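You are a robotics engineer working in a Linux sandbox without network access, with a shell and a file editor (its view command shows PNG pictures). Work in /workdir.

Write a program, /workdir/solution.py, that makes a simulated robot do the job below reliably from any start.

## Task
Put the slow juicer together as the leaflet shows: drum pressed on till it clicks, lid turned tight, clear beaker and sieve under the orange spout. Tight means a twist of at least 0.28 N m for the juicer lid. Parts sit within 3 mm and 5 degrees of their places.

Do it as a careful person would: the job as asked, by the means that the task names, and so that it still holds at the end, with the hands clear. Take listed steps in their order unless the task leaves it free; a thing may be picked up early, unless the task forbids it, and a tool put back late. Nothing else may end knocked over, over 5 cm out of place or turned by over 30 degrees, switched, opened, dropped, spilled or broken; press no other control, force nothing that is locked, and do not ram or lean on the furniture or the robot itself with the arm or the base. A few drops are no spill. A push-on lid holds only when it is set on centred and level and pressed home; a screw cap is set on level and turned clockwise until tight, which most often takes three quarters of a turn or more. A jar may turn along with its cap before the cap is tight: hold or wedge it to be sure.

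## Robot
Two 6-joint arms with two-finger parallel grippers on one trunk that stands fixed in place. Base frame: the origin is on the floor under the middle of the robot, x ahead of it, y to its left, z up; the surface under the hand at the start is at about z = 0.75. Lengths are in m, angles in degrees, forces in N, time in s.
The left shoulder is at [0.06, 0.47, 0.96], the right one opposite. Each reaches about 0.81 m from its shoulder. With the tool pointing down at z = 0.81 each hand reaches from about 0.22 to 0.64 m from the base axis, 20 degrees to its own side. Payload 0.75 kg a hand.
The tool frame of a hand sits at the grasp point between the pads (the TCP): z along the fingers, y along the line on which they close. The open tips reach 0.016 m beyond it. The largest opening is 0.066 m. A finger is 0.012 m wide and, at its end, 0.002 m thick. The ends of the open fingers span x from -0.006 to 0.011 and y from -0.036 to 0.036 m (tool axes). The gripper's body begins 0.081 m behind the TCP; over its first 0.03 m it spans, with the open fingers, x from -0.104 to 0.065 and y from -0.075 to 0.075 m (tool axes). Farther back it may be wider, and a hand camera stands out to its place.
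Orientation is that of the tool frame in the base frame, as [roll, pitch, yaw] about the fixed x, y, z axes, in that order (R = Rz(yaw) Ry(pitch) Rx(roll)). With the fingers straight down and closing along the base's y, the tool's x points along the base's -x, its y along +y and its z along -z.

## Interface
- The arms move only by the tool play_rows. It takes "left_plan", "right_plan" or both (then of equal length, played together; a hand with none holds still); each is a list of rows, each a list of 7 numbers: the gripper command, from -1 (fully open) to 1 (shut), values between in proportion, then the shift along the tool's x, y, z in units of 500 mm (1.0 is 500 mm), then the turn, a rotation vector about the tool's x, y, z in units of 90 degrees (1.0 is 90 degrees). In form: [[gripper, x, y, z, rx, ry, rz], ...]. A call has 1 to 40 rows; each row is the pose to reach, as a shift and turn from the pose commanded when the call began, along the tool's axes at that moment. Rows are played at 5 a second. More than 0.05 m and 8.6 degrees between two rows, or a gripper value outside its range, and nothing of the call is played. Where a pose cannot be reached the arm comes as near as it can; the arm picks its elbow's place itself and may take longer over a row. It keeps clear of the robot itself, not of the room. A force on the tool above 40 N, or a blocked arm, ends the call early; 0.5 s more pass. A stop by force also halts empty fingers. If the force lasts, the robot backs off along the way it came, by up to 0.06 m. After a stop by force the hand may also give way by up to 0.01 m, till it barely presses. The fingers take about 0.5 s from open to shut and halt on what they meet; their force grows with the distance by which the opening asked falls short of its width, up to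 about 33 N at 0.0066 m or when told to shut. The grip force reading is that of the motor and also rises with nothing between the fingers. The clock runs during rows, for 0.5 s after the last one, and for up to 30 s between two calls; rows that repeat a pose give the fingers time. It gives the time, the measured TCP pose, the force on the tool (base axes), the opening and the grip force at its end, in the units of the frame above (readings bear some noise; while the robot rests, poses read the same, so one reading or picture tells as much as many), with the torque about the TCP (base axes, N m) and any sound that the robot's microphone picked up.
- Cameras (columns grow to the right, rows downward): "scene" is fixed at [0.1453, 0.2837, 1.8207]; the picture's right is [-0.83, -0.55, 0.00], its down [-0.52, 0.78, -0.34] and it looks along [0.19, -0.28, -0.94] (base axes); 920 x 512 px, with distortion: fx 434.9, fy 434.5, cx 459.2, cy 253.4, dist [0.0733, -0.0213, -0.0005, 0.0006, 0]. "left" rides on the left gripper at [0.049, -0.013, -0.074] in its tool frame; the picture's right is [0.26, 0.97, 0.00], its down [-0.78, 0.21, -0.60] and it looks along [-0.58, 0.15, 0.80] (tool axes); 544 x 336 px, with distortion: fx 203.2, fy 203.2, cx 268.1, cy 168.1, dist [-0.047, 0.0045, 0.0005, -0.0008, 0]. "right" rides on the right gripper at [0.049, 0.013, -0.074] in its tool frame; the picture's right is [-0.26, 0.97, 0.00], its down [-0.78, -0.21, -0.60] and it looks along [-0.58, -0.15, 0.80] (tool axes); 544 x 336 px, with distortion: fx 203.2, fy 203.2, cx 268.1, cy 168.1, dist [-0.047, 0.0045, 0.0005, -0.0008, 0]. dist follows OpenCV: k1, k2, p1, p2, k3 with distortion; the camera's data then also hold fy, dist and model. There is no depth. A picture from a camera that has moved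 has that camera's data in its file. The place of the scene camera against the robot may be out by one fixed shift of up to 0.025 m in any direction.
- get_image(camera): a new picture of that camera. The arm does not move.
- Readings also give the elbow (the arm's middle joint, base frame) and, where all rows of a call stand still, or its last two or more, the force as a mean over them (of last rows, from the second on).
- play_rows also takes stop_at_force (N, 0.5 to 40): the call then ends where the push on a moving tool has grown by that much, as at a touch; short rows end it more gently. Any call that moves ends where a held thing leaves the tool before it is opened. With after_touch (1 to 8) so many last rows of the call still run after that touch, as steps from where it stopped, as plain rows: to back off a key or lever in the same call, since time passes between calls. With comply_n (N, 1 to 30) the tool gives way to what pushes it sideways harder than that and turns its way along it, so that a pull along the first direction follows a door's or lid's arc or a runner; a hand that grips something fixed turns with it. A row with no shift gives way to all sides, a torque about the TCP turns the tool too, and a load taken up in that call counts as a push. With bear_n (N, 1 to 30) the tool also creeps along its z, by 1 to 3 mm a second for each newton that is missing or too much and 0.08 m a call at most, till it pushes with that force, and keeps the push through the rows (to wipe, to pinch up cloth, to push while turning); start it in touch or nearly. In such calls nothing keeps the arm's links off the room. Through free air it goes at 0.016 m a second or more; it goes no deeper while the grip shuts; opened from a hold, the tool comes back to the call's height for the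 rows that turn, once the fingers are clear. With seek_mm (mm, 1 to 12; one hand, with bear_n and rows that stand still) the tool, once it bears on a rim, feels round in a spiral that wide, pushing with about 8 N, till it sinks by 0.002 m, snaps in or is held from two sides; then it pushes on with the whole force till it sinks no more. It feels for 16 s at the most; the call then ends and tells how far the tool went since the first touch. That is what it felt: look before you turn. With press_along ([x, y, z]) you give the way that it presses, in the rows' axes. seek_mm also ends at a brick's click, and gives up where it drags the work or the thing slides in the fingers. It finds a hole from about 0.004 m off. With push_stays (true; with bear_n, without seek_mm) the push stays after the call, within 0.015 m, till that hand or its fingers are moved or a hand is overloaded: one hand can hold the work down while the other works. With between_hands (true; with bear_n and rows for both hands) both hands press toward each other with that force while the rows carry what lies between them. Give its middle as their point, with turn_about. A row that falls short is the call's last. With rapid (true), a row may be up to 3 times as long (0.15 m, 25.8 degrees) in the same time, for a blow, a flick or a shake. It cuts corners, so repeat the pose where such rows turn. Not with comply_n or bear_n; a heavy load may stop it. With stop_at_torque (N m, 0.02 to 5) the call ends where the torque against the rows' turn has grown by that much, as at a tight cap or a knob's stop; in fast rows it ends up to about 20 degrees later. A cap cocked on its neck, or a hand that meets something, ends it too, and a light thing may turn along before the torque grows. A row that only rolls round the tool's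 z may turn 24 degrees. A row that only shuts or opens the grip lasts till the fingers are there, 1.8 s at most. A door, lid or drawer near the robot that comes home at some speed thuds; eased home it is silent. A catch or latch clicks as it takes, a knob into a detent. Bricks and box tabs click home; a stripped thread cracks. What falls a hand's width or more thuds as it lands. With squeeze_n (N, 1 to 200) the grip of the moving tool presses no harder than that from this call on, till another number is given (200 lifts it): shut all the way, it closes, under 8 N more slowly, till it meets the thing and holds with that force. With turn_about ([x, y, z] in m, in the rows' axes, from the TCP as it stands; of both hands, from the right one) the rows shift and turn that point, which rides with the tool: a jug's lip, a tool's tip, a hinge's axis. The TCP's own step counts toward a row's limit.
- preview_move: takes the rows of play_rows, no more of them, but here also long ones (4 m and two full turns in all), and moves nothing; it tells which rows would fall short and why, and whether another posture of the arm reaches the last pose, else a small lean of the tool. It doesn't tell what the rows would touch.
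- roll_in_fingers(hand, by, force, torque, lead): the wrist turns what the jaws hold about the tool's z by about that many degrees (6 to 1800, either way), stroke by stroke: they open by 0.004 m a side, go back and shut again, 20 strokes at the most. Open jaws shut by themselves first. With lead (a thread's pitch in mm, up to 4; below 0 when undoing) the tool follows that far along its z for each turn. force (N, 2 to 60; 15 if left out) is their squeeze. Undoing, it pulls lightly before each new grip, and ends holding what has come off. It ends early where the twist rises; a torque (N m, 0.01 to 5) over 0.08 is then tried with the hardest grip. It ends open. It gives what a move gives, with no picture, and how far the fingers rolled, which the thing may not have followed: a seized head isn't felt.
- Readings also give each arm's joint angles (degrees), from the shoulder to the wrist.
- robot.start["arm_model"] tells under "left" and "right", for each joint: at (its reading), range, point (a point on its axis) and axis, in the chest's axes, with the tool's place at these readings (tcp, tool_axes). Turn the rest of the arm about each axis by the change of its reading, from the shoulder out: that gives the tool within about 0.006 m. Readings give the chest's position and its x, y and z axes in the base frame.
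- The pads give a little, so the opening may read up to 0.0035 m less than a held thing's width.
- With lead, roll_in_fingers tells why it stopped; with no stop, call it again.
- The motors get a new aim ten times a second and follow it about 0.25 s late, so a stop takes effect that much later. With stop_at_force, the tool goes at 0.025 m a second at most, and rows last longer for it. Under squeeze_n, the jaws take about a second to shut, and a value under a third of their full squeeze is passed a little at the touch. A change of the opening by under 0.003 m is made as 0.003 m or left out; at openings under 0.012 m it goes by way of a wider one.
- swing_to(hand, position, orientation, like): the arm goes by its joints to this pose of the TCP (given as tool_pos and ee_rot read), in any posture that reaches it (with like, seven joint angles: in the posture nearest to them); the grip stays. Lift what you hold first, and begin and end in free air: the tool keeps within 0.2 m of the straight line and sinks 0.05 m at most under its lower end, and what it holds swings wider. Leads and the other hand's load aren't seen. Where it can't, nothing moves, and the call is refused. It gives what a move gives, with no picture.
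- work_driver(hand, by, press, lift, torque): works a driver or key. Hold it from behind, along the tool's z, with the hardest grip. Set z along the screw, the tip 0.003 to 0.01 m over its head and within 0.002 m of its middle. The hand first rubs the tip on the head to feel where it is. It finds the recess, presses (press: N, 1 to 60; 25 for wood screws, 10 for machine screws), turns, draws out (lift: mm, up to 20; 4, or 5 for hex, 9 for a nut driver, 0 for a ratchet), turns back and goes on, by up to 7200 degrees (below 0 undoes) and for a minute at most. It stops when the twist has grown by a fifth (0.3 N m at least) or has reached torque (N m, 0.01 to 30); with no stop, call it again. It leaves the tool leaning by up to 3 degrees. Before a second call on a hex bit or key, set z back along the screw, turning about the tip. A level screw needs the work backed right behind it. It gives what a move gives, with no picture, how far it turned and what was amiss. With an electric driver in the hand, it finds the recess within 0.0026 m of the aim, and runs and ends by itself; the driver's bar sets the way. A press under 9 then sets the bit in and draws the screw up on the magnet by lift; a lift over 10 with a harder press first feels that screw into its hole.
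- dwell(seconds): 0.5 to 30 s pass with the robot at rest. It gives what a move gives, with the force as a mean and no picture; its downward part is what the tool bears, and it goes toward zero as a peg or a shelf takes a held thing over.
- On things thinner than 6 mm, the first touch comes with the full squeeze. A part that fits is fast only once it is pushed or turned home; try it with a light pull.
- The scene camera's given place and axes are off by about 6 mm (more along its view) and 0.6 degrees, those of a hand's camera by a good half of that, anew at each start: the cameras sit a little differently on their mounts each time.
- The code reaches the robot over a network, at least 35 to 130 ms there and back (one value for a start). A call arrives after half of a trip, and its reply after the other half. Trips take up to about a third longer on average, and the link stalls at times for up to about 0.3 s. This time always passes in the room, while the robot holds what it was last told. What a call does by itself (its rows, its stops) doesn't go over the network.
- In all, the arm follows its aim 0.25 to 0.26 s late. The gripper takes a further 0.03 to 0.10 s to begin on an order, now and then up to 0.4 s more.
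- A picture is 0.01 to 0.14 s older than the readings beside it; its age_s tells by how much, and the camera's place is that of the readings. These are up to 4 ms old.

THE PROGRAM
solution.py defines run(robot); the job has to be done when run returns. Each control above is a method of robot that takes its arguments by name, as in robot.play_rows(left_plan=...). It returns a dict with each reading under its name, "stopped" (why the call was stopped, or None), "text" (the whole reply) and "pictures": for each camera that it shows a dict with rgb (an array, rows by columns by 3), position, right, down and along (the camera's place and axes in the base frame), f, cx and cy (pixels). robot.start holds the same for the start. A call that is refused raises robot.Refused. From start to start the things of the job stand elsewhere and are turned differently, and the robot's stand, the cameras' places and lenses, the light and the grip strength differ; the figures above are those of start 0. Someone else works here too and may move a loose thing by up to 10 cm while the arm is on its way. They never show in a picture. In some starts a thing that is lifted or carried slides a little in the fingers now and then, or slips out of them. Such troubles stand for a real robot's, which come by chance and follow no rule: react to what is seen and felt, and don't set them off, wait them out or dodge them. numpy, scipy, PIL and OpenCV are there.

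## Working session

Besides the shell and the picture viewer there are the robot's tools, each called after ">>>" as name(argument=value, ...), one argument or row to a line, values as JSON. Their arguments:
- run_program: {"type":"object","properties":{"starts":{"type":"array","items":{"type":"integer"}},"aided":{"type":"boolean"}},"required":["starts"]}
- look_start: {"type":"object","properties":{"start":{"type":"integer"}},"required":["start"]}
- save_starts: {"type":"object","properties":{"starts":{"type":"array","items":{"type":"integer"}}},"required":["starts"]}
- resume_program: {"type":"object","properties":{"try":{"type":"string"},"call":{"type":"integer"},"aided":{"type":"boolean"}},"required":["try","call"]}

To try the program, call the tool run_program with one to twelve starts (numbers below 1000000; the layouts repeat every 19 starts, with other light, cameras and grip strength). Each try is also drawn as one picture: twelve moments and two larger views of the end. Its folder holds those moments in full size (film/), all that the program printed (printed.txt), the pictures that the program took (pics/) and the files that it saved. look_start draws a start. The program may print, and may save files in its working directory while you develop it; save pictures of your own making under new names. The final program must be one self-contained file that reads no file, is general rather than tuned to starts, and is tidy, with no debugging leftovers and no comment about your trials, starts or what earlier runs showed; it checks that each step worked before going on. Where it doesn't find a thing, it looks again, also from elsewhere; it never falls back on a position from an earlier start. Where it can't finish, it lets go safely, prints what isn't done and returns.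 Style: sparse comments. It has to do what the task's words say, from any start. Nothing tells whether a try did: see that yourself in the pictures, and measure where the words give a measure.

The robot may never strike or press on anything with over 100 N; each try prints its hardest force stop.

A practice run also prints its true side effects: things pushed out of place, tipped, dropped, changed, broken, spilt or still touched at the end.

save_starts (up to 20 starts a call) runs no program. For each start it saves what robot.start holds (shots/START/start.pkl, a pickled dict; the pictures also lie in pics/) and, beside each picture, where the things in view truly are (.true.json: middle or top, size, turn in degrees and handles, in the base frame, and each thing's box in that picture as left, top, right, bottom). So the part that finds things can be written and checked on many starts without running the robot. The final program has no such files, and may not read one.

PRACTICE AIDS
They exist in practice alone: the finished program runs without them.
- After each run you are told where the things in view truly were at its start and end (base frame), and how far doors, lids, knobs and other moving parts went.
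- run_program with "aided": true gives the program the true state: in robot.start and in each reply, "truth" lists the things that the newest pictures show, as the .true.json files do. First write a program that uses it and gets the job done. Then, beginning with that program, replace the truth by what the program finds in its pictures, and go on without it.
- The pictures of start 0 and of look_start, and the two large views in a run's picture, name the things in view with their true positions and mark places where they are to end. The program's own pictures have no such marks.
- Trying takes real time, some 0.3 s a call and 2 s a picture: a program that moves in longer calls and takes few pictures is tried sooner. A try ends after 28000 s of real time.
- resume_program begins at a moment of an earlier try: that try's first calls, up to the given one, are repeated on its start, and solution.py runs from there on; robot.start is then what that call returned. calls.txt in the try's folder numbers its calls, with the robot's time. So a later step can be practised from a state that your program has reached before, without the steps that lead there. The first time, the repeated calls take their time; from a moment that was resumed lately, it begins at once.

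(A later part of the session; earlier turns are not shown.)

```bash
cd /workdir; cat src/10_geometry.py src/25_parts.py src/60_room.py src/75_things.py
```

```text
"""Puts the slow juicer together with two soft arms, guided by edge models of its parts."""
import re
from operator import itemgetter

import cv2
import numpy as np
from scipy.spatial import ConvexHull
from scipy.spatial.transform import Rotation

MM, DEG = 0.001, np.pi / 180
TABLE = 0.75
UP = np.array([0.0, 0.0, 1.0])
norm, first = np.linalg.norm, itemgetter(0)


# ---------------------------------------------------------------- poses

def pose(p=(0, 0, 0), R=np.eye(3)):
    T = np.eye(4)
    T[:3, :3], T[:3, 3] = R, p
    return T


def turn(axis, degrees):
    c, s, R = np.cos(degrees * DEG), np.sin(degrees * DEG), np.eye(3)
    i, j = {'x': (1, 2), 'y': (2, 0), 'z': (0, 1)}[axis]
    R[i, i], R[i, j], R[j, i], R[j, j] = c, -s, s, c
    return R


def apply(T, X):
    return np.asarray(X) @ T[:3, :3].T + T[:3, 3]


def inv(T):
    return pose(-T[:3, :3].T @ T[:3, 3], T[:3, :3].T)


def step(d):
    """The pose of a shift and a rotation vector."""
    return pose(d[:3], Rotation.from_rotvec(d[3:]).as_matrix())


def gap(A, B):
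    """The shift and rotation vector that lead from A to B, in A's axes."""
    D = inv(A) @ B
    return np.r_[D[:3, 3], Rotation.from_matrix(D[:3, :3]).as_rotvec()]


def adjoint(T):
    A = np.zeros((6, 6))
    A[:3, :3] = A[3:, 3:] = T[:3, :3]
    A[:3, 3:] = np.cross(T[:3, 3], T[:3, :3].T).T
    return A


def shifted(T, d):
    return pose(T[:3, 3] + d, T[:3, :3])


def spread(side, along, tilt, spin):
    """Standard deviations of a pose, given in mm and degrees."""
    return np.r_[np.array([side, side, along]) * MM, np.array([tilt, tilt, spin]) * DEG]


def lean(T):
    return np.arccos(np.clip(T[2, 2], -1, 1)) / DEG


def fallen(T):
    return lean(T) > 50


def bearing(v):
    return np.arctan2(v[1], v[0]) / DEG


def level(T, z):
    return pose([*T[:2, 3], z], turn('z', bearing(T[:3, 0])))


def drawn_back(T, distance):
    return shifted(T, -distance * T[:3, 2])


def facing(T):
    return bearing(np.cross(T[:3, 1], UP))


def finger(side):
    flip = np.array([1, side, 1])
    edges = [((8.7, .1, 16), (-1.1, 0, 15.8)), ((9.2, .4, 13.3), (18.8, 6.2, -38)), ((-2, .25, 13.3), (-23.1, 6, -46.2)),
             ((8.4, 1.3, 17), (12.6, 10, -3.3)), ((.5, 2.4, -7.2), (-12.8, 6.1, -44.2)), ((3.2, 2.3, -6), (10.4, 6.2, -43))]
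    blade = [(8.7, .1, 16), (-1.1, 0, 15.8), (8.7, 2, 16), (-1.1, 2, 15.8), (18.8, 6.2, -38), (17.5, 19, -23.6),
             (-32.5, 8.6, -73), (-32.5, 22, -73), (15, 8.6, -62), (18, 26, -42)]
    root = [(15.5 + 12.5 * np.cos(a), y, -49.5 + 12.5 * np.sin(a)) for a in np.arange(12) * 30 * DEG for y in (7.5, 28.5)]
    return Shape([line(a * flip, b * flip) for a, b in edges],
                 blocks=[blade * flip, root * flip, box((-30, 20), (8.6, 28), (-58, -85)) * flip])


FINGERS = {side: finger(side) for side in (1, -1)}
TRAY = Shape(outline(105.2, 150.2, 13.6, 10.3, TEAL, -1) + outline(104.7, 149.8, 13.6, 3.9, TEAL, 1))
BASE = Shape(outline(59.4, 134.4, 22.2, 11.4, face=-1) + outline(59.4, 134.4, 22.2, 2.8, face=1)
             + [ring(53.8, 12.3, face=1)]
             + [ring(r, z, span=span, face=face) for span in ((-65, 65), (115, 245))
                for r, z, face in ((47.7, 109.5, -1), (43.7, 109.5, 1), (47.7, 100.3, 1), (43.7, 100.3, -1))]
             + [ring(r, 16.3, at=(0, y)) for r in (31.5, 31.5) for y in (95.3, -95.3)],
             [(54.2, 14, 49.7, 97), (5.8, 104, 5.8, 124)], [[(53.5, 12), (49, 99), (0, 99)]],
             [box((-56, 56), (-128, 128), (2, 10))])
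CLEAR = Shape([ring(29.5, 64), ring(27.4, 64), ring(29.2, 0, face=1)]
              + [ring(29.6, z, ORANGE) for z in (52.9, 36.8, 20.8)], [(29.6, 3, 29.6, 61)])
BLACK = Shape([ring(29.2, 64), ring(27, 64), ring(29.1, 1.4)], [(29.2, 3, 29.2, 61)],
              [[(0, 3), (27.3, 3), (27.3, 63), (29, 63), (29, 0)]])
SIEVE = Shape([ring(29.3, 31.1), ring(24.9, 31.1), ring(23.4, 14.4, face=-1), ring(16.9, 3.2, face=-1),
               ring(29.2, 21.2, face=1)], [], [[(0, 1), (19, 1), (23, 14), (25, 30), (29, 30), (25, 16), (20, 0)]])
SEAL = Shape([ring(17, 9.9), ring(10.1, 9.9), ring(17, 0.8), ring(10.1, 0.8)], [(17, 1, 17, 9)],
             [[(10.3, 0), (10.3, 9.3), (16.8, 9.3), (16.8, 0)]])
DRUM = Shape([ring(42.5, 50.2), ring(43.1, 36.9, DARK), ring(43.1, 22.8, DARK), ring(43.2, 1.5, face=1),
              ring(41.1, 0.4, face=-1), ring(7.7, 14)]
             + [line((x, -46, z), (x, -81.7, z)) for x in (-12.9, 12.9) for z in (0.6, 19.5)]
             + [line((x, -81.7, 0.6), (x, -81.7, 19.5)) for x in (-12.9, 12.9)]
             + [line((-6.6, y, 16.7), (6.6, y, 16.7)) for y in (83.8, 76.7)]
             + [line((x, y, 1), (x, y, 16.7)) for x in (-6.6, 6.6) for y in (83.8, 76.7)],
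             [(42.9, 3, 42.9, 47)], [], [box((-12, 12), (-79, -43), (1.5, 18.5)), box((-8, 8), (80, 84), (2, 13))])
CAGE = Shape([ring(r, z) for r in (37.4, 34.6) for z in (55, 43.7)]
             + [ring(r, z) for r in (37.6, 34.1) for z in (6.7, 0.1)], [],
             [[(35, low), (35, high), (37, high), (37, low)] for low, high in ((43.5, 54.5), (.5, 5.5))])
STRAINER = Shape([ring(32.9, 64.8), ring(28.9, 64.9), ring(27.6, 51.8, face=-1), ring(31.5, 52.5, face=1),
                  ring(24.1, 11), ring(22.3, 0.4, face=1)], [(24.1, 10, 30, 48)],
                 [[(20, 0), (29.3, 51), (29.3, 64), (32.5, 64), (31.5, 51), (29.5, 50), (22, 0)]])
AUGER = Shape([ring(6.9, 67.5), ring(18.7, 43.4), ring(21.9, 34), ring(16.1, 0.2, face=1)],
              [(6.8, 57, 6.8, 66), (8.8, 52, 18.3, 44)], [[(0, 67), (6.5, 67), (6.5, 54), (19, 42), (15, 0)]])
LID = Shape([ring(21.7, 84.8), ring(22.8, 38, face=1), ring(40.1, 37.9), ring(46.4, 31, face=-1),
             ring(47.6, 1.5, face=1), ring(46.7, 8.2, face=1)], [(23, 44, 23, 81), (47, 10, 47, 28)],
            [[(21.5, 42), (21.5, 83)]])
CONE = Shape([ring(31, 34), ring(28.8, 33.9), ring(16.8, 15.1), ring(16.9, 0.5), ring(30.9, 24.4, face=1),
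              ring(19.4, 1.3, face=1)], [(30.9, 25, 30.9, 33)],
             [[(17, 0), (17, 13.5), (29.2, 25), (29.2, 33), (30.7, 33), (30.7, 24), (19, 12), (19, 0)]])
PUSHER = Shape([ring(13.3, 70.4, face=-1), ring(20.5, 39.8), ring(15.9, 1.2)], [(13.8, 48, 13.8, 67), (15.3, 2, 15.3, 32)],
               [[(0, 68.5), (13.5, 68.5), (13.5, 45), (20, 39), (15.5, 35), (15.5, 0)]])


# ---------------------------------------------------------------- keeping clear

def hand_cloud(opening):
    """Points on the fingers and on the gripper's body, in the tool's axes."""
    tip, knee = box((-2, 9), (0, 2), (16,)), np.array([(-13, 4, -24), (-13, 19, -24), (17.5, 4, -24), (17.5, 19, -24)])
    root = box((-32, 28), (8, 28), (-55,))
    blade = np.vstack([np.linspace(tip, knee, 6), np.linspace(knee, root, 4)]).reshape(-1, 3) + [0, opening / MM / 2, 0]
    body = np.vstack([box(np.linspace(-104, 65, 8), np.linspace(-75, 75, 7), (-81,)),
                      box((-104, 65), np.linspace(-75, 75, 5), (-111, -150))])
    return np.vstack([blade, blade * [1, -1, 1], body]) * MM


def gaps(points, posts):
    """The least distance of the points from each upright post (x, y, radius, top)."""
    aside = norm(points[:, None, :2] - posts[:, :2], axis=2) - posts[:, 2]
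    above = points[:, 2:] - posts[:, 3]
    return np.where((aside > 0) & (above > 0), np.hypot(aside, above), np.maximum(aside, above)).min(0)


def crowding(points, posts, margin):
    return (np.maximum(1 - gaps(points, posts) / margin, 0) ** 2).sum()


def strain(q):
    """How awkward a posture is: stretched, folded, or with the wrist near a limit or straight."""
    if q is None:
        return np.inf
    over = np.array([(44 - q[2]) / 14, (q[2] - 138) / 12, (22 - abs(q[4])) / 12, (abs(q[3]) - 85) / 30,
                     (q[4] - 100) / 12, (-15 - q[4]) / 40, (abs(q[5]) - 120) / 25, (-50 - q[1]) / 20])
    return (np.maximum(over, 0) ** 2).sum()


# ---------------------------------------------------------------- the juicer (sizes in mm)

TRAY_FLOOR = .1, .145


class Thing(Frame):
    """A frame with a shape, patches of colour, and upright posts (x, y, radius, top) that enclose it.
    A true sighting shows the share plain of its edges."""

    def __init__(self, belief, name, shape, patches, posts, plain):
        super().__init__(belief, None, np.zeros(6), None, shape)
        self.name, self.patches, self.bulk, self.plain = name, patches, np.array(posts, float) * MM, plain
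        self.height = self.bulk[:, 3].max()

    @property
    def place(self):
        return self.world()[:3, 3]

    def posts(self):
        tops = apply(self.world(), self.bulk[:, [0, 1, 3]])
        return np.c_[tops[:, :2], self.bulk[:, 2], tops[:, 2]]

    def cloud(self):
        a = np.arange(12) * 30 * DEG
        return np.array([(x + r * c, y + r * s, z) for x, y, r, top in self.bulk for z in (0, top)
                         for c, s in [(0, 0), *zip(np.cos(a), np.sin(a))]])


class Part(Thing):
    """A part with its seat on its host. It meets the host at entry above the seat, the fit is close from gate on,
    and it comes down to rest; it is let go drop above that. It is held at height hold,
    across its middle or by a wall that lies reach from it. Fallen on its side, it has the lean and height lies."""

    def __init__(self, belief, name, shape, patches, posts, host, seat, entry, gate, hold, width, plain,
                 reach=0, rest=0, tilts=(20, 45), squeeze=200, keyed=False, drop=-3, lies=None):
        super().__init__(belief, name, shape, patches, posts, plain)
        self.host, self.seat, self.tilts, self.squeeze = host, np.array(seat) * MM, tilts, squeeze
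        self.entry, self.gate, self.rest, self.drop = entry * MM, gate * MM, rest * MM, drop * MM
        self.hold, self.width, self.reach = hold * MM, width * MM, reach * MM
        self.opening = min(self.width + 20 * MM, OPEN)
        self.keyed, self.lies, self.fitted = keyed, lies, False
        self.own_shape, self.last, self.heading = shape, None, None

    def goal(self, above=0.0):
        return self.host.world() @ pose(self.seat + above * UP)

    def offset(self):
        """How far it is beside its seat, how far above it, and how much it leans."""
        D = inv(self.goal()) @ self.world()
        return norm(D[:2, 3]), D[2, 3], lean(D)

    def sits(self):
        aside, above, leaning = self.offset()
        return aside < 2.4 * MM and abs(above - self.rest / 2) < 2.7 * MM + self.rest / 2 and leaning < 3.5

    def by_seat(self):
        """Whether it is, or last was, over its seat."""
        spot = self.last if self.T is None else self.place
        return spot is not None and norm((spot - self.goal()[:3, 3])[:2]) < .05

    def lose(self):
        self.last, self.T, self.shape, self.pivot = self.place, None, self.own_shape, np.eye(4)

    def postures(self):
        """The turns in which it is looked for, with the height of its origin."""
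        yield [turn('z', angle) for angle in range(0, 360, 6 if self.keyed else 360)], 0
        if self.lies and self.last is not None:
            yield [turn('z', angle) @ turn('y', self.lies[0]) for angle in range(0, 360, 10)], self.lies[1] * MM

    def grasp(self, T, heading, tilt, side):
        """The hand's pose for holding it at T. On its side it is taken from its top end, whatever the heading."""
        R = pointing(bearing(-tilt * T[:3, 2]) if fallen(T) else heading, tilt)
        return pose(apply(T, self.hold * UP) + side * self.reach * R[:, 1] - R @ PINCH, R)


def juicer(b):
    """The trays, the base, and the parts in the leaflet's order."""
    trays = [Thing(b, side + ' tray', TRAY, [patch('teal', 97, 6, (0, y)) for y in (45, -45)], [(0, 0, 1, 10)], plain=.4)
             for side in ('left', 'right')]
    base = Thing(b, 'base', BASE, [*(patch('ivory', 15, z, (-20, 0)) for z in (40, 70)),
                                   *(patch('dark', 8, 11, (-45, y)) for y in (-115, -60, 60, 115))],
                 [(0, 0, 54, 110), (0, 0, 7, 127), (0, 90, 60, 17), (0, -90, 60, 17)], plain=.56)
    clear = Part(b, 'clear beaker', CLEAR, [patch('glass', 18, 40)], [(0, 0, 30, 64)],
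                 base, (0, 94, 12), entry=5, gate=5, hold=44, width=59, plain=.37, drop=1, lies=(90, 29.5))
    black = Part(b, 'black beaker', BLACK, [patch('black', 18, 50)], [(0, 0, 30, 64)],
                 base, (0, -94, 12), entry=5, gate=5, hold=44, width=58, plain=.52, drop=1, lies=(90, 29.2))
    sieve = Part(b, 'sieve', SIEVE, [patch('steel', 26, 24)], [(0, 0, 30, 31)],
                 clear, (0, 0, 42), entry=22, gate=10, hold=27.5, width=58, plain=.53, drop=10.5, lies=(66, 18.5))
    drum = Part(b, 'drum', DRUM, [patch('dark', 6, 10, (0, -62)), patch('orange', 2, 9, (0, 81)), patch('glass', 28, 25)],
                [(0, 0, 43, 50), (0, -55, 16, 20), (0, -72, 16, 20), (0, 55, 9, 17), (0, 77, 9, 17)],
                base, (0, 0, 100), entry=26, gate=10, hold=36, width=2.5, plain=.42, reach=41.8, rest=1, keyed=True)
    seal = Part(b, 'seal', SEAL, [patch('orange', 13.5, 7)], [(0, 0, 17, 10)],
                drum, (0, 0, 5), entry=36, gate=21, hold=7.5, width=32, plain=.66, tilts=(5, 40), squeeze=2.5, drop=2.5)
    cage = Part(b, 'cage', CAGE, [patch('green', 36, 50)], [(0, 0, 38, 55)],
                drum, (0, 0, 5), entry=45, gate=8, hold=51, width=3, plain=.58, reach=36, drop=2.5, lies=(90, 37.5))
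    strainer = Part(b, 'strainer', STRAINER, [patch('dark', 31, 60)], [(0, 0, 33, 65)],
                    drum, (0, 0, 5), entry=55, gate=10, hold=60.5, width=3.5, plain=.55, reach=31, drop=2.5, lies=(79, 22))
    auger = Part(b, 'auger', AUGER, [patch('brown', 10, 32)], [(0, 0, 22, 45), (0, 0, 8, 68)],
                 drum, (0, 0, 15), entry=55, gate=11, hold=62, width=13.5, plain=.52, tilts=(20, 50), lies=(80, 16))
    lid = Part(b, 'lid', LID, [patch('glass', 30, 25)], [(0, 0, 47, 38), (0, 0, 23, 85)],
               drum, (0, 0, 40), entry=42, gate=10, hold=66, width=46, plain=.41, rest=3, tilts=(35, 55))
    cone = Part(b, 'feed cone', CONE, [patch('cream', 25, 22)], [(0, 0, 31, 34)],
                lid, (0, 0, 72), entry=13, gate=13, hold=30, width=61, plain=.55, tilts=(35, 55), squeeze=9, lies=(65, 17))
    pusher = Part(b, 'pusher', PUSHER, [patch('dark', 9, 40)], [(0, 0, 21, 45), (0, 0, 14, 71)],
                  cone, (0, 0, -23), entry=57, gate=38, hold=60, width=27, plain=.52, tilts=(30, 60), lies=(83, 15.7))
    return trays, base, [clear, black, sieve, drum, seal, cage, strainer, auger, lid, cone, pusher]
```

```bash
cd /workdir; cat src/40_belief.py src/70_search.py; cat tools/dbg.py
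```

```text
# ---------------------------------------------------------------- what is known, and how well

class Frame:
    """A pose T in its parent's axes, whose error is a block of the belief's covariance.
    Doubts about it are given in the axes of its pivot."""
    pivot = np.eye(4)

    def __init__(self, belief, T, sigma, parent=None, shape=None):
        self.T, self.parent, self.shape = T, parent, shape
        self.columns = belief.add(self, sigma)

    def world(self):
        return self.parent.world() @ self.T if self.parent else self.T

    def sway(self, size):
        """The twist of this frame about the origin for each unit of error."""
        J = self.parent.sway(size) if self.parent else np.zeros((6, size))
        J[:, self.columns] += adjoint(self.world())
        return J

    def correct(self, error):
        self.T = self.T @ step(error)


class Belief:
    """A Kalman filter over all frames, fed with the edges in pictures."""
    MODEL_ERROR = spread(.15, .15, .1, .1)

    def __init__(self):
        self.frames, self.P = [], np.zeros((0, 0))
        self.random = np.random.default_rng(0)

    def add(self, frame, sigma):
        columns = slice(len(self.P), len(self.P) + len(sigma))
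        self.P = np.pad(self.P, (0, len(sigma)))
        self.P[columns, columns] = np.diag(np.square(sigma))
        self.frames.append(frame)
        return columns

    def loosen(self, frame, sigma, keep=1.0):
        root = adjoint(frame.pivot) * sigma
        self.P[frame.columns] *= keep
        self.P[:, frame.columns] *= keep
        self.P[frame.columns, frame.columns] += root @ root.T

    def put(self, frame, T, sigma, parent=None):
        frame.T, frame.parent = T, parent
        self.loosen(frame, sigma, 0)

    def relative(self, frame, other):
        """The error of a frame against another, in its own axes, for each unit of error."""
        size = len(self.P)
        return adjoint(inv(frame.world())) @ (frame.sway(size) - (other.sway(size) if other else 0))

    def attach(self, frame, parent):
        A = np.eye(len(self.P))
        A[frame.columns] = self.relative(frame, parent)
        self.P = A @ self.P @ A.T
        frame.T, frame.parent = inv(parent.world()) @ frame.world() if parent else frame.world(), parent

    def state(self):
        return self.P.copy(), [f.T for f in self.frames]

    def restore(self, state):
        self.P = state[0].copy()
        for frame, T in zip(self.frames, state[1]):
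            frame.T = T

    def bodies(self):
        return [(f.shape, f.world()) for f in self.frames if f.shape and f.T is not None]

    def fit(self, view, camera, things, least=0.0):
        """Aligns the things' edges with the picture. Gives the share of each thing's edges that was found;
        learns nothing if the first thing's share is under least."""
        before = self.state()
        values, vectors = np.linalg.eigh(self.P)
        root = vectors * np.sqrt(np.maximum(values, 0))
        _, gains, ways = np.linalg.svd(np.vstack([self.relative(t, camera) for t in things]) @ root, full_matrices=False)
        basis = root @ ways[gains > 2e-6].T
        rank = basis.shape[1]
        z = np.zeros(rank + 6 * len(things))
        for stage in range(4):
            view.T, bodies = camera.world(), self.bodies()
            traces = [view.trace(t.shape, t.world(), bodies) for t in things]
            owner = np.concatenate([np.full(len(trace[0]), k) for k, trace in enumerate(traces)])
            _, X, uv, normals, kinds, groups = (np.concatenate(column) for column in zip(*traces))
            if (owner == 0).sum() < 12:
                found = np.zeros(len(owner))
                break
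            levers, D = view.lever(X, normals), np.zeros((len(X), len(z)))
            for k, thing in enumerate(things):
                own = levers[owner == k] @ adjoint(thing.world())
                D[owner == k, :rank] = own @ self.relative(thing, camera) @ basis
                D[owner == k, rank + 6 * k:rank + 6 * k + 6] = own * self.MODEL_ERROR
            width = np.percentile(norm(D, axis=1), 90) / (1, 4, np.inf, np.inf)[stage]
            places, strengths = view.marks(uv, normals, kinds, int(np.clip(3 * width + 3, 3, 60)))
            places += (D[:, :rank] @ z[:rank])[:, None]
            z, found = self.align(D, places, strengths, z, width, (1, .25, 0, 0)[stage])
            member = np.unique(1000 * owner + groups)[:, None] == 1000 * owner + groups
            sums, weight = member @ (D * found[:, None]) * 2, 2 * member @ found + 1 / .25 ** 2
            information = np.eye(len(z)) + 2 * (D.T * found) @ D - (sums.T / weight) @ sums
            seen = nearest(places, strengths, D @ z, 1.0)[0]
            if stage > 1:
                z = np.linalg.solve(information, 2 * D.T @ (found * seen) - (sums.T / weight) @ (2 * member @ (found * seen)))
            self.restore(before)
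            for frame in self.frames:
                if frame.T is not None:
                    frame.correct((basis @ z[:rank])[frame.columns])
        shares = [found[owner == k].sum() / max(20, (owner == k).sum()) for k in range(len(things))]
        if shares[0] > least:
            self.P = self.P - basis @ (np.eye(rank) - np.linalg.inv(information)[:rank, :rank]) @ basis.T
        else:
            self.restore(before)
        view.T = camera.world()
        return shares

    def align(self, D, places, strengths, start, width, scatter):
        """The errors, in standard deviations, that put most edge points on marks; tried from many starts."""
        Z = start[None]
        if scatter and width > .7:
            Z = start + scatter * self.random.normal(size=(1200, len(start))) * self.random.uniform(.3, 1.4, (1200, 1))
            few = self.random.permutation(len(D))[:150]
            scores = nearest(places[few], strengths[few], Z @ D[few].T, max(1.2, width / 4))[1].sum(1)
            Z = np.vstack([start, Z[np.argsort(-scores)[:24]]])
        for blur in np.geomspace(max(1.2, width / 4), .9, 8):
            seen, found = nearest(places, strengths, Z @ D.T, blur)
            weighted = D.T * found[:, None] / blur ** 2
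            Z = np.linalg.solve(np.eye(len(start)) + weighted @ D, weighted @ seen[..., None])[..., 0]
        found = nearest(places, strengths, Z @ D.T, 1.0)[1]
        best = np.argmax(found.sum(1) - (Z ** 2).sum(1) / 2)
        return Z[best], found[best]


def nearest(places, strengths, expected, blur):
    """For each edge point the mark that best fits the expected offset, and how well."""
    fits = strengths * np.exp(-.5 * ((places - expected[..., None]) / blur) ** 2)
    best = fits.argmax(-1)
    return places[np.arange(len(places)), best], np.take_along_axis(fits, best[..., None], -1)[..., 0]


# ---------------------------------------------------------------- finding things anywhere

# Mean and spread of the logarithms of brightness, of red against green and of blue against both; the table is 0.
COLOURS = {'teal': ((-.6, -.3, .11), (.7, .08, .07)), 'orange': ((-.65, .39, -.88), (.5, .12, .22)),
           'green': ((-.95, -.46, -.31), (.5, .15, .14)), 'brown': ((-1, .35, -.45), (.4, .12, .16)),
           'cream': ((-.5, .04, -.14), (.4, .05, .06)), 'steel': ((-.95, 0, -.04), (.45, .05, .05)),
           'dark': ((-1.35, -.02, -.01), (.42, .08, .08)), 'black': ((-2.4, 0, .02), (.7, .09, .09)),
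           'glass': ((-.4, -.09, .03), (.3, .09, .06)), 'ivory': ((-.2, .02, -.08), (.45, .05, .07))}
WAYS = 8


def patch(colour, r, z, at=(0, 0)):
    """Points of a thing that show this colour."""
    a = np.arange(10) * 36 * DEG
    return WAYS + list(COLOURS).index(colour), np.c_[at[0] + r * np.cos(a), at[1] + r * np.sin(a), z + 0 * a] * MM


def grid(low, high, z, pitch=3 * MM):
    return box(np.arange(low[0], high[0], pitch), np.arange(low[1], high[1], pitch), [z])


class Chart:
    """A view, as one layer for each direction of edges and one for each colour; blind where bodies are in the way."""

    def __init__(self, view, bodies=()):
        self.view = view
        gx, gy = (cv2.Sobel(view.image, -1, *order) / 8 for order in ((1, 0), (0, 1)))
        layers, (v, u) = [], np.indices(gx.shape[:2], np.float32)
        way = np.arctan2(2 * (gx * gy).sum(2), (gx * gx - gy * gy).sum(2)) / 2
        rise = np.sqrt((gx * gx + gy * gy).sum(2))
        beside = np.maximum(*(cv2.remap(rise, u + s * np.cos(way), v + s * np.sin(way), cv2.INTER_LINEAR) for s in (1, -1)))
        power = (rise / (25 + view.image[..., 0]) ** .7) ** 2
        strength = np.where(rise >= beside, power / (power + .13 ** 2), 0)
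        for k in range(WAYS):
            layer = (strength * np.cos(way - k * np.pi / WAYS) ** 10).astype(np.float32)
            layers.append(cv2.GaussianBlur(cv2.dilate(layer, np.ones((3, 3))), (0, 0), .6))
        rgb = cv2.GaussianBlur(view.rgb.astype(np.float32), (0, 0), 1) + 8
        low, high = np.percentile(rgb.sum(2), (80, 95))
        white = np.median(rgb[(rgb.sum(2) >= low) & (rgb.sum(2) <= high)], axis=0)
        tints = np.log(rgb / white) @ np.array([[1 / 3, 1, -.5], [1 / 3, -1, -.5], [1 / 3, 0, 1]])
        layers += [np.exp(-(((tints - mean) / sigma) ** 2).sum(2) / 4) for mean, sigma in COLOURS.values()]
        blind, eye = np.zeros(u[::4, ::4].size, bool), view.T[:3, 3]
        far = eye + view.rays(np.c_[u[::4, ::4].ravel(), v[::4, ::4].ravel()])
        for body, place in bodies:
            blind |= body.hides(apply(inv(place), eye), apply(inv(place), far))
        blind = cv2.dilate(blind.reshape(u[::4, ::4].shape).astype(np.uint8), np.ones((3, 3)))
        self.sight = 1 - cv2.resize(blind, u.shape[::-1])
        self.sight[[0, -1]] = self.sight[:, [0, -1]] = 0
        self.layers = np.array(layers, np.float32) * self.sight

    def read(self, X, layer):
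        """For each row of points, the sum of a layer over them and how many of them are in sight."""
        u, v = np.moveaxis(np.clip(self.view.project(X).round(), 0, self.view.size - 1).astype(int), -1, 0)
        return np.array([self.layers[layer, v, u].sum(-1), self.sight[v, u].sum(-1)])


def candidates(charts, thing, places, turns, count=4):
    """The best few (score, pose) of a thing among these places and turns: sifted by colour, ranked by edges too."""
    colours = np.ones((len(turns), len(places)))
    for R, colour in zip(turns, colours):
        for layer, points in thing.patches:
            live = colour > .3
            found, seen = sum(chart.read(places[live, None] + points @ R.T, layer) for chart in charts)
            colour[live] *= ((found + .6) / (seen + 2)) ** (1 / len(thing.patches))
    best = np.argsort(-colours, axis=None)[:8000]
    ways, spots = np.unravel_index(best[colours.flat[best] > .33], colours.shape)
    cells = np.unique(np.c_[ways, places[spots] // .04], axis=0, return_inverse=True)[1].ravel()
    scores = np.zeros(len(spots))
    for cell in np.unique(cells):
        own, sums = cells == cell, 0
        T = pose(places[spots[own]].mean(0), turns[ways[own][0]])
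        for chart in charts:
            _, X, _, normals, _, _ = chart.view.trace(thing.shape, T, [(thing.shape, T)], 6)
            layer = (np.arctan2(normals[:, 1], normals[:, 0]) / np.pi * WAYS).round().astype(int) % WAYS
            sums = sums + chart.read(X + (places[spots[own]] - T[:3, 3])[:, None], layer)
        scores[own] = sums[0] / (sums[1] + 15) * colours[ways[own], spots[own]] ** .5
    result = []
    while len(result) < count and scores.any():
        k = scores.argmax()
        result.append((scores[k], pose(places[spots[k]], turns[ways[k]])))
        scores[norm(places[spots] - places[spots[k]], axis=1) < .025] = 0
    return result


# ================================================================ development hooks
import pickle, time, traceback, base64, zlib
np.set_printoptions(precision=3, suppress=True, linewidth=200)
NAMES = {'slow juicer base': 'base', 'green wiper cage': 'cage', 'clear juice beaker': 'clear beaker', 'froth sieve': 'sieve', 'orange seal': 'seal', 'cone strainer': 'strainer', 'black pulp beaker': 'black beaker', 'brown auger': 'auger', 'cream feed cone': 'feed cone', 'black pusher': 'pusher', 'juicing drum': 'drum', 'juicer lid': 'lid', 'left juicer tray': 'left tray', 'right juicer tray': 'right tray'}
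KEYS = ('time_s', 'left_', 'right_', 'left j', 'right j', 'chest')
TAP = None
class Tap:
    """records every call"""
    def __init__(s, robot):
        global TAP; TAP = s
        s.robot, s.start, s.Refused, s.calls, s.truth, s.first, s.log, s.fresh = robot, robot.start, robot.Refused, [], {}, 0, [], set()
        s.note(robot.start)
    @property
    def n(s): return s.first + len(s.calls)
    def note(s, r):
        if r.get('truth'): s.fresh = set()
        for t in r.get('truth') or []:
            if t['name'] in NAMES: s.truth[NAMES[t['name']]] = t; s.fresh.add(NAMES[t['name']])
    def __getattr__(s, name):
        def call(**kw):
            r = getattr(s.robot, name)(**kw); s.note(r)
            s.calls.append((name, kw, {k: v for k, v in r.items() if k != 'pictures' and k != 'text'}, {c: {k: v for k, v in p.items() if k != 'rgb'} for c, p in (r.get('pictures') or {}).items()}))
            if name != 'get_image':
                odd = [l for l in r['text'].split('\n') if l and not l.startswith(KEYS) and not l.startswith(('truth', 'stops so far'))]
                if odd or r['stopped']: print('   call', s.n, 'says', r['stopped'], '|', ' '.join(odd)[:400])
            return r
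        return call
    def tp(s, name):
        t = s.truth[name]
        return pose([*t['centre'][:2], t['foot_top_z'][0]], turn('z', t['yaw'] + 90))
    def tell(s, name):
        t = s.truth.get(name)
        return t and (t['centre'], t['foot_top_z'], t['yaw'], t['tilt'])
    def dump(s):
        start = {k: v for k, v in s.start.items() if k != 'pictures'}
        pickle.dump((start, s.first, s.calls, s.log), open('tape.pkl', 'wb'))
def mm(v): return (np.asarray(v) * 1000).round(1).tolist()
def frozen(job):
    keep = job.robot
    job.robot = None
    for a in job.arms: a.robot = None
    class P(pickle.Pickler):
        def persistent_id(s, o):
            if isinstance(o, Shape) and (o in FINGERS.values() or any(v is o for v in globals().values())): return next((k for k, v in globals().items() if v is o), None) or ('F1' if o is FINGERS[1] else 'F-1')
            if isinstance(o, type) and globals().get(o.__name__) is o and o.__module__ == Job.__module__: return 'class ' + o.__name__
    import io
    f = io.BytesIO(); P(f).dump(job)
    job.robot = keep
    for a in job.arms: a.robot = keep
    return zlib.compress(f.getvalue())
def thawed(data, robot):
    import io
    class U(pickle.Unpickler):
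        def persistent_load(s, k): return FINGERS[int(k[1:])] if k in ('F1', 'F-1') else globals()[k.replace('class ', '')]
    job = U(io.BytesIO(zlib.decompress(data))).load(); job.robot = robot
    for a in job.arms: a.robot = robot
    t, b, p = juicer(Belief())
    for old, new in zip(job.things, [*t, b, *p]):
        for k, v in vars(new).items():
            if not hasattr(old, k) or k not in ('T', 'parent', 'columns', 'fitted', 'last', 'heading', 'host', 'shape', 'bearer'): setattr(old, k, v)
    return job
def checkpoint(job, tag):
    open(f'state_{TAP.n}_{tag.replace(" ", "_")}.bin', 'wb').write(frozen(job)); print(f'== [{TAP.n}] {tag}  cpu {time.process_time():.0f}')
import builtins
LOG = []
def print(*a, **k):
    LOG.append(f'[{TAP.n}] ' + ' '.join(map(str, a)))
_fit = Belief.fit
def fit(self, view, camera, things, least=0.0):
    before = [inv(camera.world()) @ t.world() for t in things]
    out = _fit(self, view, camera, things, least)
    names = [getattr(t, 'name', 'finger') for t in things]
    TAP.log.append(('fit', getattr(view, 'n', None), names, out, camera.world(), [(getattr(f, 'name', None) or ('F1' if f.shape is FINGERS[1] else 'F-1'), f.world()) for f in self.frames if f.shape and f.T is not None]))
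    if names[0] != 'finger': print('   fit', '; '.join(f'{n[:6]} {s:.2f} d{norm((inv(camera.world()) @ t.world())[:3, 3] - B[:3, 3]) * 1000:.1f}' for n, s, t, B in zip(names, out, things, before) if s > 0 or n == names[0]))
    return out
Belief.fit = fit
_look = Arm.look
def look(self):
    v = _look(self); v.n = TAP.n; TAP.log.append(('look', v.n, self.name, self.joints.q, self.width, {k: TAP.truth[k] for k in TAP.fresh})); return v
Arm.look = look
_follow = Arm.follow
def follow(self, path, free=True, **o):
    q0 = self.joints.q; x = self.lag.x.copy(); r = _follow(self, path, free, **o)
    miss = chain(self.joints.q)[0][:3, 3] - chain(path[-1])[0][:3, 3]
    TAP.log.append(('move', TAP.n, self.name, q0, np.array(path), self.joints.q, x, free, self.force, self.load and self.load.name))
    p = self.load; off = ' off ' + str(mm(gap(p.goal(), p.world())[:3])) if p and p.offset()[0] < .01 else ''
    print('     move', self.name[0], len(path), 'by', mm(chain(path[-1])[0][:3, 3] - chain(q0)[0][:3, 3]), 'miss', mm(miss), 'F', self.force.tolist(), 'w', mm(self.width), off)
    return r
Arm.follow = follow
_play = Arm.play
def play(self, commands, **o):
    r = _play(self, commands, **o)
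    if sys._getframe(1).f_code.co_name in ('push', 'stroke', 'pull'): print('     play', self.name[0], sys._getframe(1).f_code.co_name, mm(self.pose[:3, 3]), 'F', self.force.tolist(), 'T', self.torque.tolist(), 'w', mm(self.width))
    return r
Arm.play = play
def rel(job, part):
    t = TAP
    if part.T is None: return part.name + ' unknown'
    s = f'{part.name} belief {mm(gap(part.goal(), part.world())[:3])} {part.offset()[2]:.1f}'
    if part.name in t.fresh and 'base' in t.truth:
        seat = sum(p.seat for p in [part] + [h for h in (part.host, getattr(part.host, 'host', 0), getattr(getattr(part.host, 'host', 0), 'host', 0)) if isinstance(h, Part)])
        s += f" true {mm(apply(inv(t.tp('base')), t.tp(part.name)[:3, 3]) - seat)} {t.truth[part.name]['tilt']} yaw {t.truth[part.name]['yaw'] - t.truth['base']['yaw']}"
    return s
def wrap(name, after=None, before=None):
    f = getattr(Job, name)
    def g(job, *a, **k):
        if before: before(job, *a)
        r = f(job, *a, **k)
        if after: after(job, r, *a)
        return r
    setattr(Job, name, g)
wrap('choose', lambda job, r, arm, part: print('  choose', part.name, arm.name, np.round(r, 1).tolist()))
wrap('seated', lambda job, r, arm, part, *a: print('  SEATED' if r else '  NOT SEATED', rel(job, part)))
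wrap('lower', lambda job, r, arm, part: print('  lowered', rel(job, part)))
wrap('watch', lambda job, r, arm, *o: print('    watch', rel(job, arm.load)))
wrap('close', lambda job, r, arm, part: print('  held', mm(arm.width)))
wrap('adopt', lambda job, r, found: print('  survey: missing', [p.name for p in job.missing()], '; '.join(p.name[:5] + ' ' + ' '.join('%.2f' % f[0] for f in sorted(found, key=first, reverse=True) if f[1] is p)[:14] for p in job.parts if any(f[1] is p for f in found))))
wrap('view_base', lambda job, r, *a: print('  base at', job.base.place, round(bearing(job.base.world()[:3, 0]), 1), TAP.tell('base')))
wrap('seek', lambda job, r, part: print('  SOUGHT', part.name, mm(part.place), round(lean(part.world())), 'true', TAP.tell(part.name)))
wrap('locate', lambda job, r, t: print('  LOCATED', t.name, mm(t.place), round(bearing(t.world()[:3, 0]), 1), TAP.tell(t.name)))
wrap('orient', lambda job, r, part: print('  ORIENTED', round(bearing(part.world()[:3, 0]), 1), round(lean(part.world())), 'true', TAP.tell(part.name)))
wrap('recover', lambda job, r, t: print('  recovered'))
CASES = []
_see = Job.see
def see(job, arm, thing, *a, **k):
    amid = k.get('amid') or (len(a) > 2 and a[2])
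    CASES.append(dict(n=TAP.n + 1, who=sys._getframe(1).f_code.co_name, arm=arm.name, things=[t.name for t in [thing] + [t for t in job.assembly() if amid and t is not thing]], args=a, kw=k, job=frozen(job)))
    r = _see(job, arm, thing, *a, **k); CASES[-1]['truth'] = {k: TAP.truth[k] for k in TAP.fresh}
    return r
Job.see = see
wrap('mount', None, lambda job, part: checkpoint(job, 'before ' + part.name))
wrap('bring_base', None, lambda job: checkpoint(job, 'found'))
import sys
STATE = None
_run = run
def resume(job, tag):
    if tag == 'found': job.bring_base()
    for part in job.parts:
        if not part.fitted: job.mount(part)
    job.withdraw()
def run(robot):
    tap = Tap(robot)
    try:
        if STATE: tap.first = STATE[0]; resume(thawed(base64.b64decode(STATE[1]), tap), STATE[2])
        else: _run(tap)
    except Exception: print('CRASH', traceback.format_exc())
    tap.dump(); pickle.dump(CASES, open('cases.pkl', 'wb')); open('log.txt', 'w').write('\n'.join(LOG) + '\n')
    builtins.print('\n'.join(l[:200] for l in LOG if not l.split('] ', 1)[1].startswith((' ', '=='))))
```

```bash
cd /workdir; ls runs/050_start94 | head -40; sed -n 1,140p runs/050_start94/log.txt | cut -c1-220
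```

```text
calls.txt
cases.pkl
film
film.png
log.txt
pics
printed.txt
solution.py
state_23_found.bin
tape.pkl
[3]      move l 7 by [122.0, -149.4, 7.6] miss [-2.1, -4.0, -2.0] F [-2.8, 1.5, -2.6] w 66.0 
[4]    fit left t 0.74 d4.3
[4]    fit left t 0.74 d62.9
[4]    fit left t 0.74 d34.9
[4]   LOCATED left tray [365.6, 385.2, 750.0] 2.7 ([0.375, 0.385, 0.756], [0.75, 0.762], -91.0, 0)
[5]      move l 8 by [-123.2, 153.1, -4.3] miss [0.0, -0.3, 0.7] F [1.3, -0.8, 1.4] w 66.0 
[6]      move r 7 by [122.7, 132.5, 8.0] miss [1.4, -1.5, -1.1] F [-0.8, 1.0, -0.8] w 66.0 
[7]    fit right  0.64 d11.9
[7]    fit right  0.63 d65.8
[7]    fit right  0.63 d93.5
[7]   LOCATED right tray [379.0, -265.4, 750.0] -0.3 ([0.386, -0.266, 0.756], [0.75, 0.762], -91.0, 0)
[8]      move r 8 by [-75.9, 186.7, -63.0] miss [0.5, 0.6, -2.0] F [-1.4, -0.3, -2.4] w 66.0 
[9]    fit base 0.91 d2.5
[9]    fit base 0.56 d17.7
[9]    fit base 0.52 d36.5
[9]   LOCATED base [497.9, 55.1, 750.0] -0.4 ([0.5, 0.055, 0.813], [0.75, 0.876], -90.0, 0)
[10]      move r 13 by [-50.5, -330.1, 54.4] miss [-1.8, -0.7, -0.0] F [-1.6, -2.3, -0.4] w 66.0 
[11]      move l 6 by [73.5, -99.4, -101.3] miss [-1.1, 0.7, -0.1] F [0.0, 0.4, -2.2] w 66.0 
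[12]    fit left t 0.63 d5.8
[13]      move l 7 by [-51.2, 36.3, -50.9] miss [1.3, -0.2, 0.9] F [1.9, -0.9, -1.0] w 66.0 
[14]    fit left t 0.65 d2.5
[15]      move l 13 by [18.9, -12.3, -7.8] miss [0.2, -0.3, -0.7] F [3.4, -1.7, 0.3] w 66.0 
[16]    fit left t 0.72 d6.9
[17]      move l 12 by [-37.6, 76.2, 160.1] miss [-0.4, 0.8, 1.0] F [-2.9, 0.0, -1.1] w 66.0 
[18]      move r 10 by [99.2, 222.1, -106.2] miss [-0.9, 2.0, -0.1] F [-1.0, 0.7, -1.5] w 66.0 
[19]    fit right  0.48 d3.6
[20]      move r 6 by [-60.8, -66.4, -49.8] miss [0.4, -0.1, 0.1] F [3.6, 1.0, -0.9] w 66.0 
[21]    fit right  0.56 d2.7
[22]      move r 12 by [41.1, 34.7, -9.3] miss [-0.6, -0.1, 0.4] F [2.1, 1.2, 0.4] w 66.0 
[23]    fit right  0.37 d0.7
[23]   survey: missing [] clear 0.46 0.31 0.29; black 0.57 0.31 0.18; sieve 0.50 0.29 0.28; drum 0.55 0.23 0.17; seal 0.62 0.16; cage 0.57 0.13 0.11; strai 0.61 0.31 0.21; auger 0.51 0.12 0.09; lid 0.60 0.30 0.23; feed  
[23] == [23] found  cpu 29
[24]      move r 16 by [-80.9, -193.2, 164.9] miss [-1.3, 0.0, -0.6] F [-1.0, -0.4, -0.5] w 66.0 
[25]      move l 17 by [183.6, -375.6, -166.9] miss [-3.7, -0.9, -3.8] F [-2.9, 2.3, -0.5] w 66.0 
[26]    fit base 0.86 d5.9
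[26]    fit base 0.86 d5.9
[27]      move l 4 by [3.2, 27.1, -9.1] miss [-1.8, -0.7, -2.0] F [-0.6, 0.7, -1.6] w 66.0 
[28]    fit base 0.84 d3.1
[28]    fit base 0.85 d3.1
[28]   base at [0.496 0.065 0.75 ] 0.3 ([0.5, 0.055, 0.813], [0.75, 0.876], -90.0, 0)
[29]      move l 9 by [5.2, -45.5, -11.2] miss [-1.3, 0.5, -0.9] F [-2.2, 1.9, -0.7] w 24.4 
[30]    fit base 0.77 d3.4
[30]    fit base 0.77 d3.5
[31]      move l 8 by [3.4, -21.1, -37.1] miss [2.6, 2.7, -2.6] F [-1.8, 2.3, -1.7] w 24.4 
[32]      move l 2 by [-2.7, -2.9, 2.5] miss [2.2, 2.2, -0.1] F [-1.2, 1.3, -1.3] w 24.4 
[33]      move l 1 by [-2.3, -2.2, 0.1] miss [1.2, 1.9, 0.1] F [-4.2, 3.9, -1.1] w 24.4 
[34]      move l 1 by [-1.2, -1.9, -0.1] miss [0.2, 1.7, -0.4] F [-5.6, 3.3, -1.8] w 24.4 
[36]      play l pull [455.0, 70.5, 869.8] F [-1.3, -1.2, -2.4] T [-0.12, 0.05, -0.28] w 5.3
[37]    fit base 0.73 d1.8
[38]      play l pull [455.1, 70.4, 869.9] F [-2.0, 0.1, -6.2] T [-0.2, -0.16, -0.29] w 5.3
[39]    fit base 0.72 d0.2
[40]      play l pull [454.5, 70.5, 870.5] F [-0.5, -1.5, -7.2] T [-0.2, -0.17, -0.33] w 5.3
[41]    fit base 0.74 d0.5
[42]    call 42 says stopped in row 5 (left hand): the held thing left the tool; the commanded pose is now the measured one | stopped in row 5 (left hand): the held thing left the tool; the commanded pose is now the meas
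[42]      play l pull [438.9, 72.1, 878.0] F [0.6, -1.4, 0.0] T [-0.02, 0.01, 0.08] w 0.0
[43]      move l 1 by [-0.0, 0.0, -3.0] miss [0.1, -0.0, -2.6] F [2.5, -2.2, -0.6] w 0.0 
[45]      move l 5 by [0.4, 24.8, 43.4] miss [-2.0, -0.7, -2.5] F [-1.1, 0.8, -0.9] w 24.1 
[46]      move l 9 by [-4.2, 20.1, 20.1] miss [0.6, 0.5, -1.7] F [-0.5, 1.5, -0.5] w 66.0 
[48]    fit base 0.85 d10.7
[48]    fit base 0.85 d10.7
[49]      move l 4 by [12.1, 25.0, -11.8] miss [1.6, 0.3, 1.3] F [0.2, -0.1, -1.0] w 66.0 
[50]    fit base 0.84 d1.7
[50]    fit base 0.84 d1.7
[50]   base at [0.488 0.068 0.75 ] 0.6 ([0.496, 0.058, 0.813], [0.75, 0.876], -90.0, 0)
[51]      move l 9 by [1.6, -48.2, -14.3] miss [0.3, -0.2, -2.4] F [-5.4, 4.0, -1.9] w 24.1 
[52]    fit base 0.77 d3.2
[52]    fit base 0.77 d3.3
[53]      move l 7 by [1.5, -20.3, -35.9] miss [3.9, 0.3, 2.3] F [0.5, -0.2, -1.1] w 24.1 
[54]      move l 2 by [-4.0, -0.4, -2.3] miss [1.4, 0.3, 0.7] F [4.6, -3.0, -1.1] w 24.1 
[56]      play l pull [446.5, 72.5, 870.2] F [3.8, -2.9, -2.5] T [-0.13, 0.06, -0.33] w 5.0
[57]    fit base 0.71 d1.3
[58]      play l pull [446.6, 72.4, 870.3] F [3.8, -4.0, -5.9] T [-0.24, -0.11, -0.35] w 5.0
[59]    fit base 0.71 d0.2
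[60]      play l pull [446.0, 72.7, 870.4] F [2.7, -3.3, -8.2] T [-0.16, -0.17, -0.29] w 5.0
[61]    fit base 0.72 d0.4
[62]    call 62 says stopped in row 5 (left hand): the held thing left the tool; the commanded pose is now the measured one | stopped in row 5 (left hand): the held thing left the tool; the commanded pose is now the meas
[62]      play l pull [426.0, 72.8, 878.5] F [0.6, -1.0, 0.1] T [-0.06, 0.05, 0.05] w 0.0
[63]      move l 1 by [-0.0, -0.0, -3.0] miss [-0.7, 0.5, -2.3] F [-0.6, 0.8, -1.1] w 0.0 
[65]      move l 5 by [-0.2, 24.9, 43.5] miss [-0.3, 0.2, -2.9] F [2.0, -0.4, -1.2] w 24.1 
[66]      move l 9 by [-8.4, 16.7, 20.0] miss [1.2, -0.2, -3.7] F [3.4, -3.4, -1.2] w 66.0 
[68]    fit base 0.87 d14.0
[68]    fit base 0.87 d14.1
[69]      move l 6 by [37.3, 37.4, -9.9] miss [-0.7, -0.2, 0.8] F [0.0, 0.0, 0.7] w 66.0 
[70]    fit base 0.81 d2.1
[70]    fit base 0.81 d2.1
[70]   base at [0.479 0.071 0.75 ] 0.4 ([0.49, 0.06, 0.813], [0.75, 0.876], -90.0, 0)
[71]      move l 6 by [-16.8, -58.1, -13.2] miss [1.4, -0.4, 1.6] F [-2.1, 0.9, -0.3] w 24.1 
[72]    fit base 0.78 d2.3
[72]    fit base 0.78 d2.4
[73]      move l 8 by [-0.3, -20.8, -39.9] miss [1.2, -0.1, 0.7] F [-1.1, 1.6, -1.2] w 24.1 
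[75]      play l pull [437.7, 74.1, 870.7] F [-1.9, -0.5, -4.6] T [-0.22, -0.09, -0.18] w 5.0
[76]    fit base 0.72 d1.0
[77]      play l pull [437.4, 74.2, 870.8] F [4.0, -4.0, -3.9] T [-0.11, 0.08, -0.26] w 5.0
[78]    fit base 0.73 d0.2
[79]      play l pull [437.3, 74.2, 870.9] F [7.5, -7.1, -6.7] T [-0.13, -0.04, -0.26] w 5.0
[80]    fit base 0.72 d0.1
[81]    call 81 says stopped in row 5 (left hand): the held thing left the tool; the commanded pose is now the measured one | stopped in row 5 (left hand): the held thing left the tool; the commanded pose is now the meas
[81]      play l pull [417.3, 74.8, 878.8] F [0.9, -1.3, 0.2] T [-0.02, 0.02, -0.01] w 0.0
[82]      move l 1 by [-0.0, -0.0, -3.0] miss [-0.7, 0.0, -2.9] F [-0.1, -0.2, -1.2] w 0.0 
[84]      move l 5 by [0.0, 24.9, 43.5] miss [0.3, -0.0, -2.0] F [1.4, -0.7, -2.0] w 24.1 
[85]      move l 9 by [-5.6, 19.7, 20.5] miss [-1.9, -0.3, -3.6] F [-1.2, -0.4, -0.7] w 66.0 
[87]    fit base 0.86 d10.7
[87]    fit base 0.86 d10.7
[88]      move l 6 by [36.1, 38.9, -11.1] miss [-0.7, 0.1, 0.4] F [-2.3, 1.7, -0.1] w 66.0 
[89]    fit base 0.21 d4.0
[89]    fit base 0.25 d42.6
[89] Base: the base is not where it was; looking again.
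[90]      move l 15 by [-179.9, 324.3, 179.0] miss [1.1, -0.3, -0.2] F [1.7, 0.6, 1.8] w 66.0 
[91]      move r 12 by [62.8, 325.2, -50.7] miss [-1.6, 0.8, 0.6] F [0.5, 0.6, 1.0] w 66.0 
[92]    fit base 0.92 d1.0
[92]    fit base 0.57 d4.7
[92]    fit base 0.52 d9.2
[92]   LOCATED base [392.0, 42.0, 750.1] 0.5 ([0.406, 0.035, 0.813], [0.75, 0.876], -90.0, 0)
[93]      move r 12 by [-55.1, -327.3, 51.2] miss [-2.7, 2.5, 1.8] F [-3.1, 0.8, -2.5] w 66.0 
[94]      move l 16 by [84.8, -389.3, -164.2] miss [-2.3, -2.4, -0.8] F [-2.3, 1.9, -1.2] w 66.0 
[95]    fit base 0.85 d3.5
[95]    fit base 0.85 d3.5
[96]      move l 6 by [32.3, 41.5, -14.2] miss [1.2, 0.1, 0.6] F [3.0, -2.1, -0.2] w 66.0 
[97]    fit base 0.81 d2.6
[97]    fit base 0.81 d2.5
[97]   base at [0.394 0.045 0.75 ] -0.5 ([0.406, 0.035, 0.813], [0.75, 0.876], -90.0, 0)
[98]      move l 6 by [-30.4, -60.4, -12.7] miss [2.3, 0.7, 1.2] F [2.1, -1.2, 0.0] w 24.1 
[99]    fit base 0.81 d1.4
[99]    fit base 0.82 d1.4
[100]      move l 8 by [-2.2, -22.3, -40.0] miss [-0.0, 2.4, 0.2] F [-0.8, 1.1, -1.1] w 24.1 
[101]      move l 1 by [-0.0, -2.5, -0.1] miss [-0.7, 1.5, 0.1] F [1.1, -2.0, -0.9] w 24.1 
[102]      move l 1 by [0.7, -1.5, -0.1] miss [0.4, 1.8, 0.0] F [2.4, -0.8, -1.9] w 24.1 
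[103]      move l 1 by [-0.4, -1.8, -0.0] miss [0.5, 1.4, 0.2] F [-1.0, 1.0, -1.0] w 24.1 
[105]      play l pull [352.0, 50.6, 870.0] F [0.2, -2.1, -5.3] T [-0.16, -0.11, -0.23] w 5.0
[106]    fit base 0.72 d1.3
[107]      play l pull [351.3, 51.3, 870.5] F [-0.3, -1.9, -7.6] T [-0.28, -0.16, -0.36] w 5.0
[108]    fit base 0.72 d0.5
[109]      play l pull [350.9, 51.3, 871.1] F [-0.7, -0.7, -6.8] T [-0.16, -0.12, -0.26] w 5.0
[110]    fit base 0.71 d0.9
[111]    call 111 says stopped in row 5 (left hand): the held thing left the tool; the commanded pose is now the measured one | stopped in row 5 (left hand): the held thing left the tool; the commanded pose is now the me
[111]      play l pull [338.2, 56.9, 878.5] F [-1.2, 0.5, 0.6] T [-0.01, -0.06, 0.03] w 0.0
[112]      move l 1 by [-0.0, 0.0, -3.0] miss [-1.2, 2.3, -2.8] F [-2.1, 3.0, -1.2] w 0.0 
[114]      move l 5 by [0.4, 24.8, 43.5] miss [-1.2, 1.5, -2.3] F [-3.3, 2.1, -0.4] w 24.1 
[115]      move l 8 by [0.7, 19.6, 19.9] miss [-1.1, 0.5, -2.3] F [0.5, -0.8, -1.0] w 66.0 
[117]    fit base 0.84 d11.8
```

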